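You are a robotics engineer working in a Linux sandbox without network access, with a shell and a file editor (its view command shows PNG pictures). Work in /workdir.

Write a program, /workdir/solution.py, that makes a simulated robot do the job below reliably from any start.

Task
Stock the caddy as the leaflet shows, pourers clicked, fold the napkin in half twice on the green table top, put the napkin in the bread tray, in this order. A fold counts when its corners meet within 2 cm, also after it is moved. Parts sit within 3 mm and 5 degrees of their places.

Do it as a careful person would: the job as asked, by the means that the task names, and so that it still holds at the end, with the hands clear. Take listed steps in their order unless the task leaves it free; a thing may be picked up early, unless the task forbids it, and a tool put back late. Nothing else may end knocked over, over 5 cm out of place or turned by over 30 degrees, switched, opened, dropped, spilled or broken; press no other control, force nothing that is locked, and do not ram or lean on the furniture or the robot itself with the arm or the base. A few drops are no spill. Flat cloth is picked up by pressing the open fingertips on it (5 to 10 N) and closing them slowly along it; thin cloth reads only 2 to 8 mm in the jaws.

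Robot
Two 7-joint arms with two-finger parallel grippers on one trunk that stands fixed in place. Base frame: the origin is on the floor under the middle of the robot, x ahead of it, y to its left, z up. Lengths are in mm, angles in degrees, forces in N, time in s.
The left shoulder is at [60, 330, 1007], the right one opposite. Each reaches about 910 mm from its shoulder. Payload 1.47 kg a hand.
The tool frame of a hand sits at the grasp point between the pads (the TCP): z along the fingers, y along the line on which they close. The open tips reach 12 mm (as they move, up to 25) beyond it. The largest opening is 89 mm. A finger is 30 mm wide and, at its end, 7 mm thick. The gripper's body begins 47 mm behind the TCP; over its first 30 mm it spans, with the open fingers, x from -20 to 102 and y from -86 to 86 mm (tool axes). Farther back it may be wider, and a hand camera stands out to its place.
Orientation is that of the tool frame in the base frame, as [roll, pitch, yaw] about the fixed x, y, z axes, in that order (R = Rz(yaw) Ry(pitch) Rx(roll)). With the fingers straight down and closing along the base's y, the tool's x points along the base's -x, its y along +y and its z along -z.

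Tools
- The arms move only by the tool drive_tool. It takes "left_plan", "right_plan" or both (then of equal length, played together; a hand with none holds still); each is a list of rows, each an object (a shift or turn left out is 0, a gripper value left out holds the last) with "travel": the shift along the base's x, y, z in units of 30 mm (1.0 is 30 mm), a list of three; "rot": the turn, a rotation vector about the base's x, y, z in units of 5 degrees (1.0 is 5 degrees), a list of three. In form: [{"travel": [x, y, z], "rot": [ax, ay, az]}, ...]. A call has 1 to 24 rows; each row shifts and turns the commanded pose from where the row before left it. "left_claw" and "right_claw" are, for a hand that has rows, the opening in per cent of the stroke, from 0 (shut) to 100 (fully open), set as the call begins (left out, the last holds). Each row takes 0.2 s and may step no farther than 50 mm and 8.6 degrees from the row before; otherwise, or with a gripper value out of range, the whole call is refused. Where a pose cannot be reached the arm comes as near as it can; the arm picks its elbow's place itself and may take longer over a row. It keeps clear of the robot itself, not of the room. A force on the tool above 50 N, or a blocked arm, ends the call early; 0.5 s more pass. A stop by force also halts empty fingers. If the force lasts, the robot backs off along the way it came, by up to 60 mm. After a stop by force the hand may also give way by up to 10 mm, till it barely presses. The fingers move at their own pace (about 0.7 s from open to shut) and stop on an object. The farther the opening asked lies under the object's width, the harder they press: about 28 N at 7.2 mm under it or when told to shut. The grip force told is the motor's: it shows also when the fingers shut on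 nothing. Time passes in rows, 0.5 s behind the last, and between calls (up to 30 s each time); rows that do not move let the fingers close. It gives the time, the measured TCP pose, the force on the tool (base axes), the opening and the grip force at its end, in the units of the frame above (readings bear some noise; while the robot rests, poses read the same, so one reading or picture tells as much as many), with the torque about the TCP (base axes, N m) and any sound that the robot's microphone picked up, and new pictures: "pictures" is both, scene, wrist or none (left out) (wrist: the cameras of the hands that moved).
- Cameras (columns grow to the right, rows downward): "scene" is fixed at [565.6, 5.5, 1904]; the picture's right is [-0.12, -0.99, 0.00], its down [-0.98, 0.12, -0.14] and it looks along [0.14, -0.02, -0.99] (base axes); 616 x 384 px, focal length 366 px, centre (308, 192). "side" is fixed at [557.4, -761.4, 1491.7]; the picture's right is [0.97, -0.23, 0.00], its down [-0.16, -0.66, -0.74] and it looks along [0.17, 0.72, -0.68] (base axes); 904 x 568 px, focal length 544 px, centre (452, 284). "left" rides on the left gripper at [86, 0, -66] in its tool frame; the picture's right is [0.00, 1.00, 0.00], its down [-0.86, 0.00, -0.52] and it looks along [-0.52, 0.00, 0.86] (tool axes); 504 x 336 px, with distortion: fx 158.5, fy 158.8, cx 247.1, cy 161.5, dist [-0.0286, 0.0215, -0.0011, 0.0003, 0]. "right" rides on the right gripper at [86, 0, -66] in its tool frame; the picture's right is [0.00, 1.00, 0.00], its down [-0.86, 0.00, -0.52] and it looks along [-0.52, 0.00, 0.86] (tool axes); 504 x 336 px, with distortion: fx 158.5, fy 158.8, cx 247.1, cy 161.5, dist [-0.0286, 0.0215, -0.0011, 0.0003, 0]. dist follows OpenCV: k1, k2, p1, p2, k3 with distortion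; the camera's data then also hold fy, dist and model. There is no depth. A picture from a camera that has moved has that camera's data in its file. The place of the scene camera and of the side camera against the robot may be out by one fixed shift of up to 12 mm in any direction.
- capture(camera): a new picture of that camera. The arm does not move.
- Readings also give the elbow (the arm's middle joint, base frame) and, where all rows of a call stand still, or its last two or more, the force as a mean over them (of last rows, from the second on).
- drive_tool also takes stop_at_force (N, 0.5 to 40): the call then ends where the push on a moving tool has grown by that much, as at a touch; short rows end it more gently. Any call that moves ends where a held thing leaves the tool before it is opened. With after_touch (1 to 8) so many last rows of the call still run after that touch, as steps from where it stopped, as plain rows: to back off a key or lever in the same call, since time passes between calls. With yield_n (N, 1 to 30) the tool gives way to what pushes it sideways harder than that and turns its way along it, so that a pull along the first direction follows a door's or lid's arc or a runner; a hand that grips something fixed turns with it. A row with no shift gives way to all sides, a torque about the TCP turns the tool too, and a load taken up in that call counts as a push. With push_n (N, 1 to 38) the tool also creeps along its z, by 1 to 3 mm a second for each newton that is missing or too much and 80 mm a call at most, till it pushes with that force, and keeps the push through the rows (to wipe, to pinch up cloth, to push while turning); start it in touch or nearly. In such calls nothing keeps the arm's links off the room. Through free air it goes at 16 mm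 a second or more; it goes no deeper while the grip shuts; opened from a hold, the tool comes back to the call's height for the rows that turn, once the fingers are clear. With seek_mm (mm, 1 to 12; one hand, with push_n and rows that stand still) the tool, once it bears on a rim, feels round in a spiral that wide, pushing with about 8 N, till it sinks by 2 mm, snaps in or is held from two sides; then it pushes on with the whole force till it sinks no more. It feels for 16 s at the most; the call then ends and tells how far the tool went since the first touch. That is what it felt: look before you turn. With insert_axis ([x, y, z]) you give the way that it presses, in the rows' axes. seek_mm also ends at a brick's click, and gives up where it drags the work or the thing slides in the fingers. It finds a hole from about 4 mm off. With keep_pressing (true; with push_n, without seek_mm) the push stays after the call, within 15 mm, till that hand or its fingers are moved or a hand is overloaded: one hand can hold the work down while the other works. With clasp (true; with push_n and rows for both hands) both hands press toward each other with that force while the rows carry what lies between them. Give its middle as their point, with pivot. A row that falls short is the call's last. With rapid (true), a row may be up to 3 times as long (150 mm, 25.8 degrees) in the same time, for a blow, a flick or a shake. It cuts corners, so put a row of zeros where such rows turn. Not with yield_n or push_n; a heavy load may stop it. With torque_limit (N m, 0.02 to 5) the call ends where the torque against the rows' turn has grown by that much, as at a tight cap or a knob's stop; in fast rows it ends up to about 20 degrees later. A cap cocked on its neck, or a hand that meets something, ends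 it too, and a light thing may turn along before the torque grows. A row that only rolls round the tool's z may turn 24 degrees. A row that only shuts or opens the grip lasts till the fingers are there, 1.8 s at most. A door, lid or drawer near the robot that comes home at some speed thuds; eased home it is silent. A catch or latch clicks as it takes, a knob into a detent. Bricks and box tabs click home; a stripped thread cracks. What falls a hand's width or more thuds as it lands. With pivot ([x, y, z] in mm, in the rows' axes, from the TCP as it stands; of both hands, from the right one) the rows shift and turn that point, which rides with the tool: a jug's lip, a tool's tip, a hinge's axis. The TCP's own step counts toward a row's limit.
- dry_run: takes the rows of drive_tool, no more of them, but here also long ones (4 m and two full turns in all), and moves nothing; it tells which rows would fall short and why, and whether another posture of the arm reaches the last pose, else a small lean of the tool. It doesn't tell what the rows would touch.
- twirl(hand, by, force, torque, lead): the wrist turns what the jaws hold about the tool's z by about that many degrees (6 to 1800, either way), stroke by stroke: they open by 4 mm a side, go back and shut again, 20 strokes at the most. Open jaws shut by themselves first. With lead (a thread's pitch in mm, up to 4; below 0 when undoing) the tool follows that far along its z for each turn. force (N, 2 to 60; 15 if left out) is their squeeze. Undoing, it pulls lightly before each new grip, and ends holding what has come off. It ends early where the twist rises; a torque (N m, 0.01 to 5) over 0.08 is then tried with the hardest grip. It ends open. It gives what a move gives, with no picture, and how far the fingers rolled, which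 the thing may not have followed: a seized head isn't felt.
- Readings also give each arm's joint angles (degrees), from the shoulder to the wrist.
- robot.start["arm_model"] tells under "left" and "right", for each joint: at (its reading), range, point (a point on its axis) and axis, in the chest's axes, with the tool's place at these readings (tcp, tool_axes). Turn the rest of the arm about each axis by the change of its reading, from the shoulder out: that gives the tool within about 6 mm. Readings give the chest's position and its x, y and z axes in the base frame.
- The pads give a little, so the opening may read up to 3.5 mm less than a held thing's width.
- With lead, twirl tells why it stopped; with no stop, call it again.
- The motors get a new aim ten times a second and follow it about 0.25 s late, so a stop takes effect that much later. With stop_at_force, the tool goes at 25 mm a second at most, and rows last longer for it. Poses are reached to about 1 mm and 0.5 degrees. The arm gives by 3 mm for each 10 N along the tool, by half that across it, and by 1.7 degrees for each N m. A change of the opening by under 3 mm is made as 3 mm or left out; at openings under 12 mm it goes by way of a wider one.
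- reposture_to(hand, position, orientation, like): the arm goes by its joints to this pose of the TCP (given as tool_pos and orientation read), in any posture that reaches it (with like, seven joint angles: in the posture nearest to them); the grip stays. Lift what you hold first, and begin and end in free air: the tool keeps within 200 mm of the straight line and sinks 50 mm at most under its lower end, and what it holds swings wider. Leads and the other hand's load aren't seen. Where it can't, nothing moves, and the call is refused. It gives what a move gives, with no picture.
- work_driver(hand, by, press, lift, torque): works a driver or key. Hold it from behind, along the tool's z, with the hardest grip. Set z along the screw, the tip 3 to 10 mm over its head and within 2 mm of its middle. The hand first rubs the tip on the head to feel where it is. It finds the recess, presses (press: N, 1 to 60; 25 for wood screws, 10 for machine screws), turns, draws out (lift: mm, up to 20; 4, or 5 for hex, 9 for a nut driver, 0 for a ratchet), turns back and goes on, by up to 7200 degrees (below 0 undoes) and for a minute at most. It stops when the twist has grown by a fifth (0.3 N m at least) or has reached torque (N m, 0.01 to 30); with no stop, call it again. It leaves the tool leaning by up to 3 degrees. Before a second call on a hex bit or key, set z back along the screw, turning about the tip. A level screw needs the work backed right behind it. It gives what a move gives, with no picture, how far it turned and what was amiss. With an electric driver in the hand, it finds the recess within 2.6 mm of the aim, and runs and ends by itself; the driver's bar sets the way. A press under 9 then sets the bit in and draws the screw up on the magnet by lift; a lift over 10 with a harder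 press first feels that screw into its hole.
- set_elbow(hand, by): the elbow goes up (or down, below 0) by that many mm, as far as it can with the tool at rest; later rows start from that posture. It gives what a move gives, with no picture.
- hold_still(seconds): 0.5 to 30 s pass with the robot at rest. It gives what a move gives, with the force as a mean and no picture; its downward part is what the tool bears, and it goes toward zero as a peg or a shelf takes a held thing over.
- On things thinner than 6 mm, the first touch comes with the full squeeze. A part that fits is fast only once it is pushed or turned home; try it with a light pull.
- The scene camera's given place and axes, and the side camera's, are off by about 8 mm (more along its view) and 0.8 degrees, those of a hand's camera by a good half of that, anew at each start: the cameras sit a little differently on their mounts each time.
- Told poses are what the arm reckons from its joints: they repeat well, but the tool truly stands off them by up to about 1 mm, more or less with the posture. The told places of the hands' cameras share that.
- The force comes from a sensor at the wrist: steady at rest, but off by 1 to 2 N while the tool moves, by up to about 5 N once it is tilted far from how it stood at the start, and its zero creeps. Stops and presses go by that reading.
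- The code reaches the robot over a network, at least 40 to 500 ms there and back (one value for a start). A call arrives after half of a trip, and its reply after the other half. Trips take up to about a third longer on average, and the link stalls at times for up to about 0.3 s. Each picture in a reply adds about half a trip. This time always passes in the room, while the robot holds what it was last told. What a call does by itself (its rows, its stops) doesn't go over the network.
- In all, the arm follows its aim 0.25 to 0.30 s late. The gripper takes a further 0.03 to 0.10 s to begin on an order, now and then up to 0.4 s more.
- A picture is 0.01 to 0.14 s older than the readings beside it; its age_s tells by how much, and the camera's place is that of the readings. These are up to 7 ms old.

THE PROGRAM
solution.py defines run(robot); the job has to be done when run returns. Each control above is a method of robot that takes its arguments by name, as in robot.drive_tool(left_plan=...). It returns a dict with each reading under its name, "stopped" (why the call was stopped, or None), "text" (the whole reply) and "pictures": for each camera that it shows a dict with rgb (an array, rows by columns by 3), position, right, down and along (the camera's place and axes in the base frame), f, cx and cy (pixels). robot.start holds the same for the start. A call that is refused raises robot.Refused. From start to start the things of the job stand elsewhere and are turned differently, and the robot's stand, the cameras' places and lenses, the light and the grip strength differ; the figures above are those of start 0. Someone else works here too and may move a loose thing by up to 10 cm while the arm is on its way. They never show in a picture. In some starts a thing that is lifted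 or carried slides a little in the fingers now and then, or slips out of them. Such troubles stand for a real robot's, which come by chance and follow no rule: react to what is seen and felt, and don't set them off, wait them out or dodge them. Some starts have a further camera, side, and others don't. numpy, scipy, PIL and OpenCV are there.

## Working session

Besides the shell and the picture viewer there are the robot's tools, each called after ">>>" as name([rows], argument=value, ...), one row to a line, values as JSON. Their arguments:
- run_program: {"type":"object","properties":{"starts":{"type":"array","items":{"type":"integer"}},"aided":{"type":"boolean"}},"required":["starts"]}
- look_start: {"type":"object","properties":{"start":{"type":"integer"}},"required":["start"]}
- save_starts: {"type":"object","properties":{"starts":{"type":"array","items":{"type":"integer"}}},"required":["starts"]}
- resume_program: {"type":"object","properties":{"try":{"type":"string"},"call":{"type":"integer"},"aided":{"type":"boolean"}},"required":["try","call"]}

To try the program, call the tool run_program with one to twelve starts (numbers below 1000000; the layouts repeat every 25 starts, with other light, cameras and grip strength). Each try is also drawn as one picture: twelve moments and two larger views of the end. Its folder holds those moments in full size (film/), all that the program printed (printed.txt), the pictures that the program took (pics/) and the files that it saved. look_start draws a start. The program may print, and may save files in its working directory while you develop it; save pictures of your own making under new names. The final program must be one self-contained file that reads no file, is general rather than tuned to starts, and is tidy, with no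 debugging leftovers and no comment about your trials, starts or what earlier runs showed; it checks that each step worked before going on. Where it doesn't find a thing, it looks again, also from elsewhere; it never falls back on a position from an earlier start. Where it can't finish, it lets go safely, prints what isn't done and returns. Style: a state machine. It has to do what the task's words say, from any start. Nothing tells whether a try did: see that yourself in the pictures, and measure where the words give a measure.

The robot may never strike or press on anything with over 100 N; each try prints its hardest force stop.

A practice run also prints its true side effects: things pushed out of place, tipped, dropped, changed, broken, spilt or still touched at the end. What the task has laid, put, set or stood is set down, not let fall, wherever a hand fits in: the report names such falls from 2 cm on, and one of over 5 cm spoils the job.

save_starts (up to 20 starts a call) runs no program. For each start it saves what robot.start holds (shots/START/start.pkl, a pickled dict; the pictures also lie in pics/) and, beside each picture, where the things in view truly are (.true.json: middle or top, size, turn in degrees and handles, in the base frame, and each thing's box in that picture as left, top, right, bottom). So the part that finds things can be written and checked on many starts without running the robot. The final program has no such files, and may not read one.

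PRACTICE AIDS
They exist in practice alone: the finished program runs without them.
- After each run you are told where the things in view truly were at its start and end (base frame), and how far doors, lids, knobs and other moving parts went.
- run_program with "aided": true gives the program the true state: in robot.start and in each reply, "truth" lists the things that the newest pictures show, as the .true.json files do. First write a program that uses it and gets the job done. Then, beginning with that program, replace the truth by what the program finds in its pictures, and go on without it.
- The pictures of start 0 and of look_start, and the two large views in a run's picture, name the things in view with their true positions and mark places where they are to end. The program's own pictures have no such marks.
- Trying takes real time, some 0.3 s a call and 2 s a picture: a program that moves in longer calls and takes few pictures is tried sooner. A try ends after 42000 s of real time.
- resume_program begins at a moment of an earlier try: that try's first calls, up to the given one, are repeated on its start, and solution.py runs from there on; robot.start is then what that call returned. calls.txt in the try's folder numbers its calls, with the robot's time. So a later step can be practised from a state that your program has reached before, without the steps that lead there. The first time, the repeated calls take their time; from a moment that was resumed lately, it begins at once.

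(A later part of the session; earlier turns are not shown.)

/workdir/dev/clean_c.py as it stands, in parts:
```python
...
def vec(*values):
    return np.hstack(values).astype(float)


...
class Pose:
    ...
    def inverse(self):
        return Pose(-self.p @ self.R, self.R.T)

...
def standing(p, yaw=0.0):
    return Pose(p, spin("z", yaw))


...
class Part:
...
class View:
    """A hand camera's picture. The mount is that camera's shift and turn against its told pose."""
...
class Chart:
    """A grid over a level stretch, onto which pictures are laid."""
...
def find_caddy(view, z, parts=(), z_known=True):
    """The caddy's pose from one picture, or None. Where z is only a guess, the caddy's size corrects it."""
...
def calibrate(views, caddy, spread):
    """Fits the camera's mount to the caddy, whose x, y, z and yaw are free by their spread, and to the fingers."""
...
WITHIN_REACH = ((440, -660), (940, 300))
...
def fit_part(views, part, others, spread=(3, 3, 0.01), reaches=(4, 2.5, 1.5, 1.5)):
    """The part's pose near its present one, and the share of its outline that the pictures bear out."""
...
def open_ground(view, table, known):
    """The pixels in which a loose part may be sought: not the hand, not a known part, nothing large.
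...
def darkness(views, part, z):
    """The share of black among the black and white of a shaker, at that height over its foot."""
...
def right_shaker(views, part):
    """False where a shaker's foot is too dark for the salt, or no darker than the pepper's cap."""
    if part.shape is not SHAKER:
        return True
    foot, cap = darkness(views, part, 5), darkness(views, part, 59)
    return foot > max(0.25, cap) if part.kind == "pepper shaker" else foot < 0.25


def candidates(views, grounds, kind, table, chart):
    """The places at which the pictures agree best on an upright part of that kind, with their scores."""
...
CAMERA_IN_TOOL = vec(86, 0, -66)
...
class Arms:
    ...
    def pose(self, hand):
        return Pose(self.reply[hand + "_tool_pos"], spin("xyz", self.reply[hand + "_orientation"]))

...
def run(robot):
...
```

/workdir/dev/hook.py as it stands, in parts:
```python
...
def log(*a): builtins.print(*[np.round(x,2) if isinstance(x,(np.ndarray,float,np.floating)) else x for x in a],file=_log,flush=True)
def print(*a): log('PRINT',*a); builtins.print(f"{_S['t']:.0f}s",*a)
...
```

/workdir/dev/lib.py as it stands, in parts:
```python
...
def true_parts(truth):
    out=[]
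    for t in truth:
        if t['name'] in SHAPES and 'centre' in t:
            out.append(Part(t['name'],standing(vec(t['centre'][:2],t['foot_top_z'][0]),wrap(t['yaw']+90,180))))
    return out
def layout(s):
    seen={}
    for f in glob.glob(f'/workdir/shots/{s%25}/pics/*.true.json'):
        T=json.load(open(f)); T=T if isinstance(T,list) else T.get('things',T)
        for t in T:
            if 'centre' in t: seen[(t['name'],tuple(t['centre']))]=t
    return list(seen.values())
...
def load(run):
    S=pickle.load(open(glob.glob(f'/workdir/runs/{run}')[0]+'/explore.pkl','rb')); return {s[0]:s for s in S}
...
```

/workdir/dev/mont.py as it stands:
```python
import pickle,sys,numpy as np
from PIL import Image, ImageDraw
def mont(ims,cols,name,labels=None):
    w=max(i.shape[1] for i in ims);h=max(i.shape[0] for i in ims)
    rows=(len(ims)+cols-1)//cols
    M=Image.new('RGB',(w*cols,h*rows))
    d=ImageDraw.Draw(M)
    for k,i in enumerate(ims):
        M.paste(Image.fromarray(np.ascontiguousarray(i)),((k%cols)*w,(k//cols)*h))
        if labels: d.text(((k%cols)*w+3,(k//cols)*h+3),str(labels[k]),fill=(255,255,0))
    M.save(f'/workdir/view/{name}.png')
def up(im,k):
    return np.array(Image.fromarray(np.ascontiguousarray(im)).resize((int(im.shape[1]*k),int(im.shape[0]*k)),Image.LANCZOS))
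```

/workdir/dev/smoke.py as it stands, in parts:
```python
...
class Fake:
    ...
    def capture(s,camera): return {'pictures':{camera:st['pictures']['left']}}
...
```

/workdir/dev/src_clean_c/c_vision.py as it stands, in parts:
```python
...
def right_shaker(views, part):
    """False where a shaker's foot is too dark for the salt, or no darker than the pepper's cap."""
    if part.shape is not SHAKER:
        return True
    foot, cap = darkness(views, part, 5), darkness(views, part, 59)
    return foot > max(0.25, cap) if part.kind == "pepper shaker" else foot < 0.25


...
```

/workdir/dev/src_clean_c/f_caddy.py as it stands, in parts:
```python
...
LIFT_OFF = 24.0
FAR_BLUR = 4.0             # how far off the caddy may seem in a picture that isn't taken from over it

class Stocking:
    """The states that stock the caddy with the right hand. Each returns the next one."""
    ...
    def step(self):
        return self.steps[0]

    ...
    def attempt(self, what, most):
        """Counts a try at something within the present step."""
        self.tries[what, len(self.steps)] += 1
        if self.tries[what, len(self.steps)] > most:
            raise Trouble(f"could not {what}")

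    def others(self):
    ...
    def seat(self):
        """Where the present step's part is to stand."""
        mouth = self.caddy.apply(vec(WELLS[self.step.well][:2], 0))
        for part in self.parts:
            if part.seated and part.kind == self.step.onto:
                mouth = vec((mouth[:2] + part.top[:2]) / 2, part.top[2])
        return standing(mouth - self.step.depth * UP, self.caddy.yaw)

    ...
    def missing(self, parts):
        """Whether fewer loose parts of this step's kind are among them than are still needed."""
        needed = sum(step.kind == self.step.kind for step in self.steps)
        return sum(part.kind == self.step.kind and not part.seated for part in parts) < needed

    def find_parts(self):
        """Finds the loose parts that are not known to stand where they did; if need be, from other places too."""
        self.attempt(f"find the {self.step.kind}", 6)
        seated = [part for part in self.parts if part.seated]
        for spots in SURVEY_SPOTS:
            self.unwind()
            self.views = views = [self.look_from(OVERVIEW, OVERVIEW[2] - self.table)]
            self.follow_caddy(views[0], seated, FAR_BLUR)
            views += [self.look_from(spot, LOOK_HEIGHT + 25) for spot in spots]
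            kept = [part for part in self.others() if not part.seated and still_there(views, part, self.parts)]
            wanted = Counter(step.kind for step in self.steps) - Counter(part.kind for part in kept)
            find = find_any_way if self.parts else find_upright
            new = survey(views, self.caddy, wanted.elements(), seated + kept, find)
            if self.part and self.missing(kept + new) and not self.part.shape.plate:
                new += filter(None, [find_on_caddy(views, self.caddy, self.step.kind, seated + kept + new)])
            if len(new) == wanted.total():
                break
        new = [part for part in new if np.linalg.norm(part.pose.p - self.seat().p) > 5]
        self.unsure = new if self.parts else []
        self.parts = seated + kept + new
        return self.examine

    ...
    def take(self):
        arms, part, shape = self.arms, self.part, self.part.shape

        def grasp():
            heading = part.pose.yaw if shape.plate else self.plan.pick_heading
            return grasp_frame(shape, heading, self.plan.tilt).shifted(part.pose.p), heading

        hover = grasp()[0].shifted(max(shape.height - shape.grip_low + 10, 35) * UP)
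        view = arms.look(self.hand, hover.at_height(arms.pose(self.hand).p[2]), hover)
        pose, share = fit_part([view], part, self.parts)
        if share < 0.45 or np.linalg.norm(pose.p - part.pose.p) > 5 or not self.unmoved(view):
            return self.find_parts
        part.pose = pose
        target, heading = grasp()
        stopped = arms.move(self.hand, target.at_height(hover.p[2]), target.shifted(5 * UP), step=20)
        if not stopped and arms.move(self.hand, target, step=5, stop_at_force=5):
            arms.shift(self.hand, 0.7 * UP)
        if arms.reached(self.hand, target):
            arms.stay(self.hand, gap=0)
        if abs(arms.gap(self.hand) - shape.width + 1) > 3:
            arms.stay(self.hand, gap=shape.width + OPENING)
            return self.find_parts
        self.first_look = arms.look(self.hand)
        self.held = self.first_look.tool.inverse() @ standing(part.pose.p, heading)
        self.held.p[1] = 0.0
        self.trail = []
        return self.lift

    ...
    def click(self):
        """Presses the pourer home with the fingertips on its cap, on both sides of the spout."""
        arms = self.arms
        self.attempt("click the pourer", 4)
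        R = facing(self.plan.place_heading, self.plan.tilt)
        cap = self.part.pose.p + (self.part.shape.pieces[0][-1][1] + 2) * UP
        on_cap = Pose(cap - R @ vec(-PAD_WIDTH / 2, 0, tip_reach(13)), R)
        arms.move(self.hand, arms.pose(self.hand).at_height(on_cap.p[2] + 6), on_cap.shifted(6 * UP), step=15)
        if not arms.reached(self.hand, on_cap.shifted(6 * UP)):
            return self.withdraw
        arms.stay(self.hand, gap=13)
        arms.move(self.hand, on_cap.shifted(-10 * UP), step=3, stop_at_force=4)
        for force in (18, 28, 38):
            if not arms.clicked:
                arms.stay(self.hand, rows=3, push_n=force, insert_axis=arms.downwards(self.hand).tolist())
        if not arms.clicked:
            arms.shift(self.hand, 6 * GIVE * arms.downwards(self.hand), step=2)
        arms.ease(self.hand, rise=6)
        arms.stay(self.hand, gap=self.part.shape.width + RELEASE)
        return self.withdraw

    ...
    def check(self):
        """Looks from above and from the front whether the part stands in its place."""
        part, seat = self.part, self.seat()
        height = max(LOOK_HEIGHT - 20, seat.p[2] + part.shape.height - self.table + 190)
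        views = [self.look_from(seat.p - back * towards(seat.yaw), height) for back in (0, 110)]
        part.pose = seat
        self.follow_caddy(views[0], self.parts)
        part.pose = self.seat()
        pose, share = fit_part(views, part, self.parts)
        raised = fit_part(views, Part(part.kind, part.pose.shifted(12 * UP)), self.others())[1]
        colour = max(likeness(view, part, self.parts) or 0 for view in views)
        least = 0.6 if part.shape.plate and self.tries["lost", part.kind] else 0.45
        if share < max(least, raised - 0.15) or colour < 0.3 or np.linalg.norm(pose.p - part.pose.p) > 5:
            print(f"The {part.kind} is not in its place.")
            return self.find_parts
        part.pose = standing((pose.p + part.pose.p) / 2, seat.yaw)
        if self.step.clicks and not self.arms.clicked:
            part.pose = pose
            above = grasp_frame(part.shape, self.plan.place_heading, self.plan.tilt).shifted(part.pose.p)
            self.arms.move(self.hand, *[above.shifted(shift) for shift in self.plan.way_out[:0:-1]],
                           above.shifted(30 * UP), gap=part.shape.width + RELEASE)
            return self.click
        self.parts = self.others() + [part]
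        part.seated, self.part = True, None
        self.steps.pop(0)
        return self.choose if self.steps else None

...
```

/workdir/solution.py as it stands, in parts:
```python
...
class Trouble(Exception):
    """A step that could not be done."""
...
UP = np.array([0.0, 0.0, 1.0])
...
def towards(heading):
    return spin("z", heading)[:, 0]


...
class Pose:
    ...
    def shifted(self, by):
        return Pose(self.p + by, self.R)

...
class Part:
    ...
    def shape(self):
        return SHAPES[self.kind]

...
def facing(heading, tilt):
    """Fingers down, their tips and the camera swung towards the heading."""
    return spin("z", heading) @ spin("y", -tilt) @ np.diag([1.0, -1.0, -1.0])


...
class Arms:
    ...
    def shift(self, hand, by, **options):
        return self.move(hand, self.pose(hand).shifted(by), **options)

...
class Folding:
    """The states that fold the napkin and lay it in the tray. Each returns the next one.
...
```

View /workdir/view/a.png

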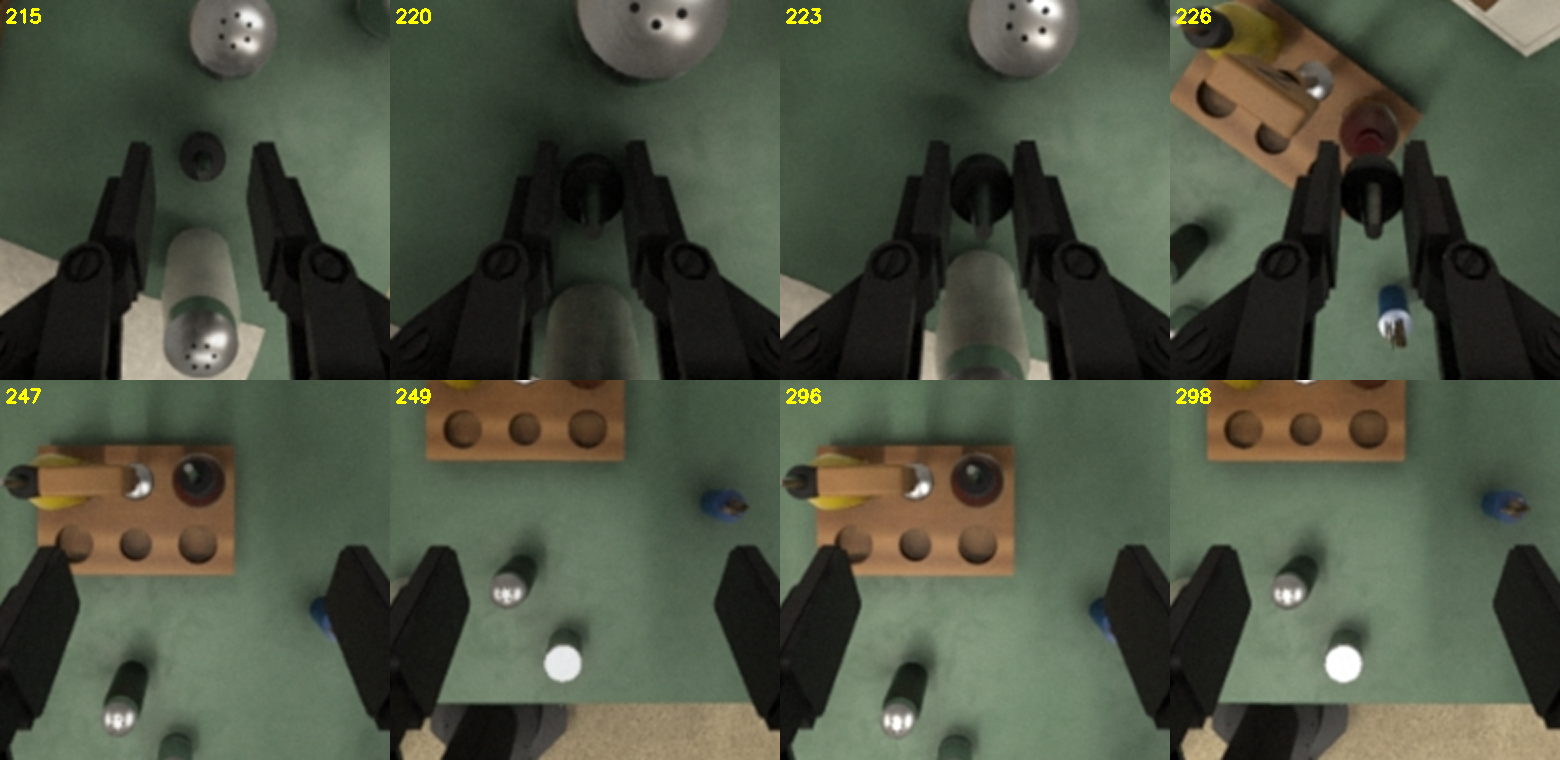

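View /workdir/view/b.png

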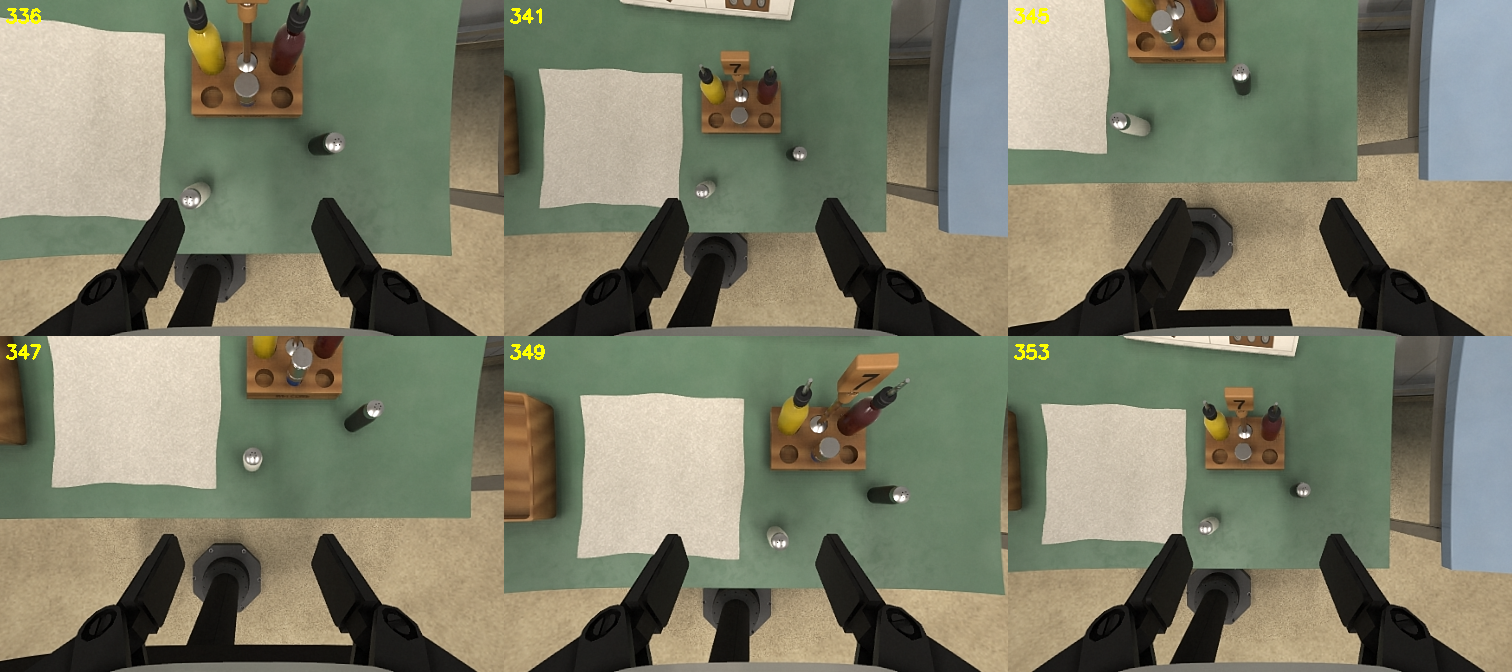

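```bash
cd /workdir && cat > dev/rv.py <<'EOF'
exec(open('/workdir/dev/lib.py').read())
def rview(f,mount=np.zeros(6),gap=88.8):
    j=json.load(open(f[:-3]+'json')); j=dict(j); j['rgb']=cv2.imread(f)[...,::-1]
    u,_,vt=np.linalg.svd(np.column_stack([j['right'],j['down'],j['along']])); cam=Pose(j['position'],u@vt)
    a=np.radians(31); C=Pose(CAMERA_IN_TOOL,np.column_stack([(0,1,0),(-np.cos(a),0,-np.sin(a)),(-np.sin(a),0,np.cos(a))]))
    return View(j,mount,cam@C.inverse(),gap)
def setup(run):
    R=[f for f in sorted(glob.glob(f'/workdir/runs/{run}/pics/*_right.png')) if not f.split('/')[-1].startswith('000')]
    V=[rview(f) for f in R[:5]]; caddy=find_caddy(V[0],762,z_known=False); mr,caddy,sh=calibrate(V,caddy,(20,20,20,5))
    return R,mr,caddy,sh
def num(f): return int(f.split('/')[-1].split('_')[0])
EOF
cat > dev/g1.py <<'EOF'
exec(open('/workdir/dev/rv.py').read())
R,mr,caddy,sh=setup('032_start184'); print(mr,caddy.p,caddy.yaw,sh)
N={num(f):f for f in R}; table=caddy.p[2]-22
for ids in ([30,32,34,37,39],[341,343,345,347,349],[353,355,358,360,362,364]):
    views=[rview(N[i],mr) for i in ids]
    grounds=[open_ground(v,table,[]) for v in views]; chart=Chart(*WITHIN_REACH,3.0)
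    for kind in ('salt shaker','pepper shaker'):
        for score,place in candidates(views,grounds,kind,table,chart):
            part=Part(kind,standing(place)); part.pose,share=fit_part(views,part,[])
            print(ids[0],kind,part.pose.p,'score %.2f share %.2f sum %.2f foot %.2f cap %.2f'%(score,share,score+1.5*share,darkness(views,part,5),darkness(views,part,59)),right_shaker(views,part))
EOF
time python3 dev/g1.py
```

```text
[-1.31 -2.04  6.49 -0.21  0.17 -0.1 ] [ 809.02 -224.67  761.69] 0.0598488120705171 0.9747347145022739
30 salt shaker [ 611.26 -140.68  739.69] score 0.57 share 0.89 sum 1.91 foot 0.26 cap 0.07 False
30 salt shaker [ 628.5  -331.74  739.69] score 0.28 share 0.40 sum 0.88 foot 0.19 cap 0.06 True
30 pepper shaker [ 611.52 -141.44  739.69] score 0.68 share 0.74 sum 1.80 foot 0.27 cap 0.07 True
30 pepper shaker [ 695.44 -353.45  739.69] score 0.65 share 0.54 sum 1.46 foot 0.82 cap 0.14 True
30 pepper shaker [ 631.69 -326.17  739.69] score 0.35 share 0.21 sum 0.67 foot 0.25 cap 0.05 True
341 salt shaker [ 611.28 -140.46  739.69] score 0.66 share 0.87 sum 1.96 foot 0.12 cap 0.06 True
341 pepper shaker [ 611.5  -141.55  739.69] score 0.71 share 0.70 sum 1.76 foot 0.13 cap 0.06 False
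341 pepper shaker [ 694.84 -353.3   739.69] score 0.62 share 0.62 sum 1.56 foot 0.87 cap 0.09 True
353 salt shaker [ 611.4  -140.74  739.69] score 0.65 share 0.85 sum 1.92 foot 0.14 cap 0.08 True
353 pepper shaker [ 611.48 -141.28  739.69] score 0.70 share 0.71 sum 1.76 foot 0.15 cap 0.08 False
353 pepper shaker [ 695.05 -352.95  739.69] score 0.64 share 0.54 sum 1.45 foot 0.96 cap 0.12 True
real	0m3.755s
user	0m3.998s
sys	0m0.165s
```

```bash
cd /workdir && cat dev/hook.py; cat src/e_plan.py | sed -n 1,111p
```

```text
# ======== dev hook
import builtins,pickle,traceback,functools,time
_log=open('log.txt','w'); _S={'t':0,'shots':[],'state':'','last':None,'truth':[]}
def log(*a): builtins.print(*[np.round(x,2) if isinstance(x,(np.ndarray,float,np.floating)) else x for x in a],file=_log,flush=True)
def print(*a): log('PRINT',*a); builtins.print(f"{_S['t']:.0f}s",*a)
class Spy:
    def __init__(s,r): s.r=r; s.start=r.start; s.Refused=r.Refused; s.n=0; _S['last']=r.start
    def __getattr__(s,name):
        def call(**k):
            s.n+=1
            try: r=getattr(s.r,name)(**k)
            except s.r.Refused as e: log('  #%d'%s.n,name,'REFUSED',e); raise
            if name=='capture':
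                _S['shots'].append((f"{len(_S['shots'])} {_S['state']}",k['camera'],r,{a:b for a,b in _S['last'].items() if a not in('pictures','truth')})); _S['truth']=r.get('truth') or []
                log('  #%d'%s.n,'shot',len(_S['shots'])-1,k['camera'],*[('NAP',np.array(t['own_corners'],int).tolist(),t['lies_open'],t['top_z']) for t in _S['truth'] if t['name']=='napkin' and 'Fold' in _S['state']])
            elif name=='dry_run':
                if 'short' in r['text']: log('  #%d'%s.n,r['text'][:200])
            else:
                _S['last']=r; _S['t']=r['t']
                for h in ('left','right'):
                    if h+'_plan' in k or k.get('hand')==h:
                        log('  #%d'%s.n,r['t'],h[0],len(k.get(h+'_plan',[])),{a:b for a,b in k.items() if a in('stop_at_force','push_n','seek_mm')} or '',r[h+'_tool_pos'],'F',r[h+'_ft_force'],'gap',r[h+'_finger_gap'],(r['stopped'] or '')[:110],r.get('heard',''),*((np.round(r[h+'_joint angles']).astype(int).tolist(),r[h+'_finger_force']) if 'Fold' in _S['state'] else ()),*[l[:150] for l in r['text'].split('\n') if 'short' in l])
            return r
        return call
def _wrap(name,show):
    f=globals()[name]
    def g(*a,**k):
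        r=f(*a,**k)
        try: show(r,*a,**k)
        except Exception: log(traceback.format_exc())
        return r
    globals()[name]=g
def _true(kind,p):
    c=[t for t in _S['truth'] if t['name']==kind and 'centre' in t]
    return min(c,key=lambda t:np.linalg.norm(np.array(t['centre'])-p)) if c else None
def _fp(r,views,part,*a,**k):
    if len(views)<=2 and 'examine' not in _S['state']:
        mid=r[0].apply(part.shape.height/2*UP); t=_true(part.kind,mid)
        log('    fit',part.kind,r[0].p,'moved',r[0].p-part.pose.p,'yaw',r[0].yaw,'share',r[1],*(('err',mid-t['centre'],'tilt',t['tilt'],'yaw',t['yaw']+90) if t else ()))
_wrap('fit_part',_fp)
_wrap('survey',lambda r,*a:log('    survey',*[(p.kind,np.round(p.middle[:2]).tolist(),round(p.pose.lean),(lambda t:t and round(float(np.linalg.norm(p.middle[:2]-t['centre'][:2])),1))(_true(p.kind,p.pose.p))) for p in r]))
_wrap('calibrate',lambda r,*a:log('    calibrate',r[0],r[1].p,r[1].yaw,r[2]))
_wrap('fit_caddy',lambda r,*a:log('    caddy',r[0].p,r[0].yaw,r[1],r[2]))
_wrap('grip_likeness',lambda r,*a:log('    grip',r))
def _fc(r,views,caddy,part,others):
    t=_true(part.kind,part.middle)
    log('    CLOSE',part.kind,'was',part.middle,round(part.pose.lean),'now',*((r.middle,round(r.pose.lean),round(bearing(r.pose.R[:,2]))) if r else (None,)),'true',t and (t['centre'],t['tilt'],t['yaw']))
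_wrap('find_closely',_fc)
_wrap('find_on_caddy',lambda r,*a:log('    on caddy',r and r.pose.p))
_wrap('find_table_edge',lambda r,*a:log('    edge',r and r.p,r and r.yaw))
_wrap('find_tray',lambda r,*a:log('    tray',r and r.p,r and r.yaw,[(t['top'],t['yaw']) for t in _S['truth'] if t['name']=='bread tray' and 'top' in t]))
_wrap('find_cloth',lambda r,*a:log('    cloth',*((r.pose.p,r.pose.yaw,r.size,np.round(r.pose.apply(r.corners)[:,:2]).tolist()) if r else ())))
_wrap('follow_cloth',lambda r,v,e,c:log('    follow',*((r.p,r.yaw,'miss',r.p-c.pose.p,r.yaw-c.pose.yaw,np.round(r.apply(c.corners)[:,:2]).tolist()) if r else ())))
_wrap('find_corner',lambda r,v,g,c,reach:reach>12 and log('    corner',c,r))
def _states(cls):
    for n,f in list(vars(cls).items()):
        if callable(f) and f.__code__.co_argcount==1 and n not in('step','table','others','obstacles','seat','holding','seated_tool','grips','goal','reach_each','look_at_tray','unwind','undone','let_go','ends','flap_frame','bunched'):
            def mk(f,n):
                @functools.wraps(f)
                def g(s):
                    old=_S['state']; _S['state']=f'{cls.__name__}.{n}'
                    log(_S['state'],s.step.kind if getattr(s,'steps',None) else '',*((s.plan,) if n=='take' and cls is Stocking else ()))
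                    r=f(s)
                    if cls is Folding and n in('take','raise_flap','lay_flap','carry','turn'): s.arms.robot.capture(camera='side' if 'side' in s.arms.robot.start['pictures'] else 'scene')
                    if cls is Folding and n=='take': log('    holds',*s.holds.values())
                    if n in('aim','lift') and cls is Stocking:
                        mid=s.part.pose.apply(s.part.shape.height/2*UP); t=_true(s.part.kind,mid)
                        if t: log('    INHAND',n,s.part.kind,'true-belief',t['centre']-mid,'tilt',t['tilt'],'lean',s.part.pose.lean)
                    return r
                return g
            setattr(cls,n,mk(f,n))
for _c in ('Stocking','Folding'):
    if _c in globals(): _states(globals()[_c])
_stay=Arms.stay
def _stay2(s,*h,**k):
    if 'Fold' in _S['state'] and k.get('gap') in(16,20): s.robot.capture(camera='left')
    return _stay(s,*h,**k)
Arms.stay=_stay2
_run=run
def run(robot):
    try: _run(Spy(robot))
    except Exception: log(traceback.format_exc()); builtins.print('CRASH',traceback.format_exc()[-400:])
    pickle.dump(_S['shots'],open('explore.pkl','wb'))
# ---------------------------------------------------------------- planning a grasp

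AMPLE = 9.0                # more room than this is worth nothing
TILTS = (25, 32, 40, 48)
OPENING = 12.0             # the jaws' opening over a part's width, to take it
RELEASE = 7.0              # and to let it go


def grasp_frame(shape, heading, tilt):
    """The tool's pose against the foot of an upright part whose axis runs through the pads' middle."""
    R = facing(heading, tilt)
    middle = shape.grip_low + PAD_WIDTH / 2 * abs(R[2, 0]) + PAD_LENGTH / 2 * abs(R[2, 2])
    return Pose(middle * UP - R[:, 2] * (tip_reach(shape.width) - PAD_LENGTH / 2), R)


def hand_room(poses, gap, points):
    """The least distance between the hand at any of the poses and the points."""
    middles, halves = hand_boxes(gap)
    local = np.vstack([pose.local(points) for pose in poses])
    local = local[(np.abs(local - vec(25, 0, -90)) < vec(110, 110, 140)).all(1)].astype(np.float32)
    least = 20.0
    for middle, half in zip(middles, halves):
        if len(local):
            outside = np.abs(local - middle) - half
            distance = np.linalg.norm(np.maximum(outside, 0), axis=1) + np.minimum(outside.max(1), 0)
            least = min(least, distance.min())
    return least


def load_room(feet, shape, points):
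    """The least distance between an upright part with its foot at any of those places and the points."""
    offsets = points[None] - np.array(feet)[:, None]
    beside = np.linalg.norm(offsets[..., :2], axis=2) - shape.radius
    return float(np.maximum(beside, -offsets[..., 2]).min(initial=20.0))


def strain(hand, pose):
    """How far the pose stretches the arm; at 1 it is nearly straight."""
    x, y, z = pose.local(SHOULDERS[hand])
    return math.hypot(math.hypot(x, y) - WRIST_OFFSET, z + WRIST_BACK) / ARM_LENGTH


def along(poses, spacing):
    """Poses at about that spacing along straight legs."""
    dense = [poses[0]]
    for a, b in zip(poses, poses[1:]):
        length = max(np.linalg.norm(b.p - a.p), 2 * np.linalg.norm(turn_between(a.R, b.R)))
        dense += [a.blend(b, s) for s in np.linspace(0, 1, 2 + int(length / spacing))[1:]]
    return dense


@dataclass
class Plan:
    room: float
    worth: float
    tilt: float
    pick_heading: float
    place_heading: float
    way_out: list          # shifts from the seat, along which the hand comes and goes


def pick_options(hand, part, tilt, others):
    """For each heading from which the part can be taken: its worth, the room left and the heading."""
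    shape = part.shape
    outward = bearing(part.pose.p - SHOULDERS[hand])
    headings = [part.pose.yaw] if shape.plate else outward + np.arange(-90, 91, 10)
    for heading in headings:
        pose = grasp_frame(shape, heading, tilt).shifted(part.pose.p)
        if strain(hand, pose) < 1:
            room = hand_room([pose.shifted(z * UP) for z in (0, 10, 25, 50, 80)], shape.width + OPENING, others)
            yield min(room, AMPLE) - abs(wrap(heading - outward)) / 45, room, heading


def place_options(hand, shape, seat, depth, tilt, others):
    """The same for setting a part on its seat, with the way that the hand takes."""
    turns = [0] if shape.plate else np.arange(-45, 46, 9)
    for turn, back in itertools.product(turns, (0, 45)):
        heading = seat.yaw + turn
        pose = grasp_frame(shape, heading, tilt).shifted(seat.p)
        clear = (depth + 10) * UP
        way = [clear, clear + 55 * UP - back * towards(heading), clear + 110 * UP - 45 * towards(heading)]
        if strain(hand, pose) < 1 and max(strain(hand, pose.shifted(shift)) for shift in way) < 1.015:
            poses = along([pose] + [pose.shifted(shift) for shift in way], 12)
            room = min(hand_room(poses, shape.width + RELEASE, others),
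                       load_room([seat.p + p.p - pose.p for p in poses if p.p[2] >= pose.p[2] + clear[2]],
                                 shape, others))
            yield min(room, AMPLE) - abs(turn) / 45 - back / 90, room, heading, way


def plan_transfer(hand, part, seat, depth, others):
    """The ways to bring the part to its seat, each with its own tilt, the roomiest first."""
    plans = []
    for tilt in TILTS:
        pick = max(pick_options(hand, part, tilt, others), key=lambda o: o[0], default=None)
        place = max(place_options(hand, part.shape, seat, depth, tilt, others), key=lambda o: o[0], default=None)
        if pick and place:
            worth = min(pick[0], place[0]) + 0.3 * max(pick[0], place[0]) - abs(tilt - 35) / 15
            plans.append(Plan(min(pick[1], place[1]), worth, tilt, pick[2], place[2], place[3]))
    return sorted(plans, key=lambda plan: -plan.worth)


def carry_height(start, end, shape, held, others):
    """The lowest height of the TCP at which hand and part pass safely over everything between two poses."""
    for z in np.arange(max(start.p[2] + 15, end.p[2]), start.p[2] + 300, 12):
        poses = along([start.at_height(z), end.at_height(z)], 15)
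        if min(hand_room(poses[1:-1] or poses, shape.width, others),
               load_room([(pose @ held).p for pose in poses], shape, others)) > AMPLE:
            break
    return z
```

```bash
cd /workdir; ls -l --time-style=full-iso runs/032_start18[0-5]/printed.txt runs/031_start173/printed.txt | awk '{print $7,$9}'; nproc; cat > dev/g2.py <<'EOF'
exec(open('/workdir/dev/rv.py').read())
from multiprocessing import Pool
def one(run):
    s=int(run.split('start')[1]); R,mr,caddy,sh=setup(run); table=caddy.p[2]-22
    views=[rview(f,mr) for f in R[5:10]]; out=[run,sh]
    for kind in ('salt shaker','pepper shaker'):
        t=[p for p in true_parts(layout(s)) if p.kind==kind]
        if not t: out+=[np.nan]*3; continue
        part=t[0]; part.pose,share=fit_part(views,Part(kind,standing(vec(part.pose.p[:2],table))),[])
        out+=[darkness(views,part,5),darkness(views,part,59),share]
    return out
runs=sorted(r.split('/')[-1] for k in ('022','028','031','032') for r in glob.glob(f'/workdir/runs/{k}_start*'))
cv2.setNumThreads(1)
with Pool(4) as p: O=p.map(one,runs)
A=np.array([o[1:] for o in O])
for i,n in enumerate(['calib','salt foot','salt cap','salt share','pepper foot','pepper cap','pepper share']):
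    v=np.sort(A[:,i][~np.isnan(A[:,i])]); print(n,len(v),v[:6],'..',np.median(v).round(2),'..',v[-6:])
print('pepper-salt',np.sort(A[:,4]-A[:,1])[:6])
EOF
time python3 dev/g2.py; grep -n "right_shaker\|darkness" src/*.py
```

```text
03:04:37.748802419 runs/031_start173/printed.txt
04:19:01.944990712 runs/032_start180/printed.txt
04:24:25.417004355 runs/032_start181/printed.txt
04:19:09.488991030 runs/032_start182/printed.txt
03:47:15.903534972 runs/032_start183/printed.txt
03:58:56.512939868 runs/032_start184/printed.txt
04:31:04.677021195 runs/032_start185/printed.txt
2
calib 48 [0.92 0.94 0.95 0.95 0.95 0.95] .. 0.97 .. [0.98 0.98 0.98 0.98 0.98 0.98]
salt foot 48 [0.06 0.06 0.07 0.07 0.08 0.08] .. 0.14 .. [0.21 0.22 0.24 0.24 0.26 0.26]
salt cap 48 [0.03 0.03 0.03 0.03 0.03 0.04] .. 0.05 .. [0.06 0.06 0.07 0.07 0.07 0.08]
salt share 48 [0.66 0.76 0.77 0.78 0.78 0.79] .. 0.86 .. [0.9  0.9  0.9  0.91 0.91 0.92]
pepper foot 48 [0.8  0.8  0.8  0.81 0.81 0.82] .. 0.86 .. [0.89 0.89 0.89 0.89 0.89 0.9 ]
pepper cap 48 [0.05 0.05 0.06 0.06 0.06 0.06] .. 0.08 .. [0.09 0.09 0.1  0.11 0.12 0.14]
pepper share 48 [0.43 0.43 0.44 0.45 0.46 0.47] .. 0.54 .. [0.64 0.67 0.68 0.69 0.7  0.71]
pepper-salt [0.57 0.63 0.63 0.63 0.64 0.64]
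src/c_vision.py:373:def darkness(views, part, z):
src/c_vision.py:384:def right_shaker(views, part):
src/c_vision.py:388:    foot, cap = darkness(views, part, 5), darkness(views, part, 59)
src/c_vision.py:417:        if score + 1.5 * share > most and right_shaker(views, part):
src/c_vision.py:467:        if merit > most and right_shaker(views, part):
real	0m58.344s
user	1m53.015s
sys	0m1.296s
```

```bash
cd /workdir && python3 - <<'EOF'
import re
def sub(f,a,b):
    s=open(f).read(); assert s.count(a)==1,(f,a,s.count(a)); open(f,'w').write(s.replace(a,b))
sub('src/c_vision.py','''    return foot > max(0.25, cap) if part.kind == "pepper shaker" else foot < 0.25
''','''    divide = 0.25 if part.fallen else 0.5
    return foot > max(divide, cap) if part.kind == "pepper shaker" else foot < divide
''')
f='src/f_caddy.py'
sub(f,'''        """Counts a try at something within the present step."""
        self.tries[what, len(self.steps)] += 1
        if self.tries[what, len(self.steps)] > most:
            raise Trouble(f"could not {what}")
''','''        """Counts a try at something within the present step, and gives its number."""
        self.tries[what, len(self.steps)] += 1
        if self.tries[what, len(self.steps)] > most:
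            raise Trouble(f"could not {what}")
        return self.tries[what, len(self.steps)]
''')
sub(f,'''        """Finds the loose parts that are not known to stand where they did; if need be, from other places too."""
        self.attempt(f"find the {self.step.kind}", 6)
        seated = [part for part in self.parts if part.seated]
''','''        """Finds the loose parts that are not known to stand where they did; if need be, from other places too.

        Where a part stays missing, another may have been mistaken for it, so all are then sought afresh.
        """
        seated = [part for part in self.parts if part.seated]
        if self.attempt(f"find the {self.step.kind}", 6) > 2 and self.missing(self.parts):
            self.parts = seated
''')
sub(f,'''        self.attempt("click the pourer", 4)
        R = facing(self.plan.place_heading, self.plan.tilt)
        cap = self.part.pose.p + (self.part.shape.pieces[0][-1][1] + 2) * UP
''','''        ahead = PRESS_SPOTS[self.attempt("click the pourer", len(PRESS_SPOTS)) - 1] * towards(self.plan.place_heading)
        R = facing(self.plan.place_heading, self.plan.tilt)
        cap = self.part.pose.p + ahead + (self.part.shape.pieces[0][-1][1] + 2) * UP
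''')
sub(f,'''            part.pose = pose
            above = grasp''','''            part.pose = seat
            above = grasp''')
sub(f,'''FAR_BLUR = 4.0 ''','''PRESS_SPOTS = (0, -6, 6, -3, 3, 0)  # ahead of a cap's middle; a cocked cap yields only to a push on its high side
FAR_BLUR = 4.0 ''')
EOF
cat > dev/_p.py <<'EOF'


# ======== dev: pourer faults; ends after the pourers
_MODE={}
_click=Stocking.click; _insert=Stocking.insert; _choose=Stocking.choose; _tw=towards
def _mode(s):
    if not _MODE:
        oil=[t for t in s.arms.robot.start['truth'] if t['name']=='oil bottle' and 'centre' in t][0]['centre']
        near=lambda x,y:abs(oil[0]-x)<1.5 and abs(oil[1]-y)<1.5
        _MODE['m']=('press',7) if near(677,-164) else ('press',-7) if near(704,-147) else ('insert',3) if near(693,-120) else ('insert',-3) if near(675,-168) else ('none',0)
        log('MODE',_MODE)
    return _MODE['m']
def _peek(s,tag):
    s.arms.robot.capture(camera='right')
    log('    TRUE',tag,'seat',s.seat().p,'heading',s.plan.place_heading,'tilt',s.plan.tilt,[(t['name'][:3],t['centre'],t['tilt']) for t in _S['truth'] if 'centre' in t and t['name'] in('pourer',s.step.onto) and np.linalg.norm(np.array(t['centre'][:2])-s.seat().p[:2])<20])
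def click(s):
    m,d=_mode(s); _peek(s,'before click'); old=s.part.pose
    if m=='press' and not s.tries['click the pourer',len(s.steps)]: s.part.pose=old.shifted(d*towards(s.plan.place_heading))
    r=_click(s); s.part.pose=old; _peek(s,'after click %s'%s.arms.clicked); return r
def insert(s):
    m,d=_mode(s)
    if s.step.clicks:
        if m=='insert' and not s.tries['rim',len(s.steps)]: s.arms.shift('right',d*towards(s.plan.place_heading))
        _peek(s,'before insert')
    return _insert(s)
def choose(s): return None if len(s.steps)<=4 else _choose(s)
Stocking.click,Stocking.insert,Stocking.choose=click,insert,choose
Folding.begin=lambda s:None
EOF
dev/build.sh dev/hook.py dev/_p.py; awk 'length>120' src/*.py; python3 dev/g1.py | head -5
```

```text
2145 solution.py
[-1.31 -2.04  6.49 -0.21  0.17 -0.1 ] [ 809.02 -224.67  761.69] 0.0598488120705171 0.9747347145022739
30 salt shaker [ 611.26 -140.68  739.69] score 0.57 share 0.89 sum 1.91 foot 0.26 cap 0.07 True
30 salt shaker [ 628.5  -331.74  739.69] score 0.28 share 0.40 sum 0.88 foot 0.19 cap 0.06 True
30 pepper shaker [ 611.52 -141.44  739.69] score 0.68 share 0.74 sum 1.80 foot 0.27 cap 0.07 False
30 pepper shaker [ 695.44 -353.45  739.69] score 0.65 share 0.54 sum 1.46 foot 0.82 cap 0.14 True
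```

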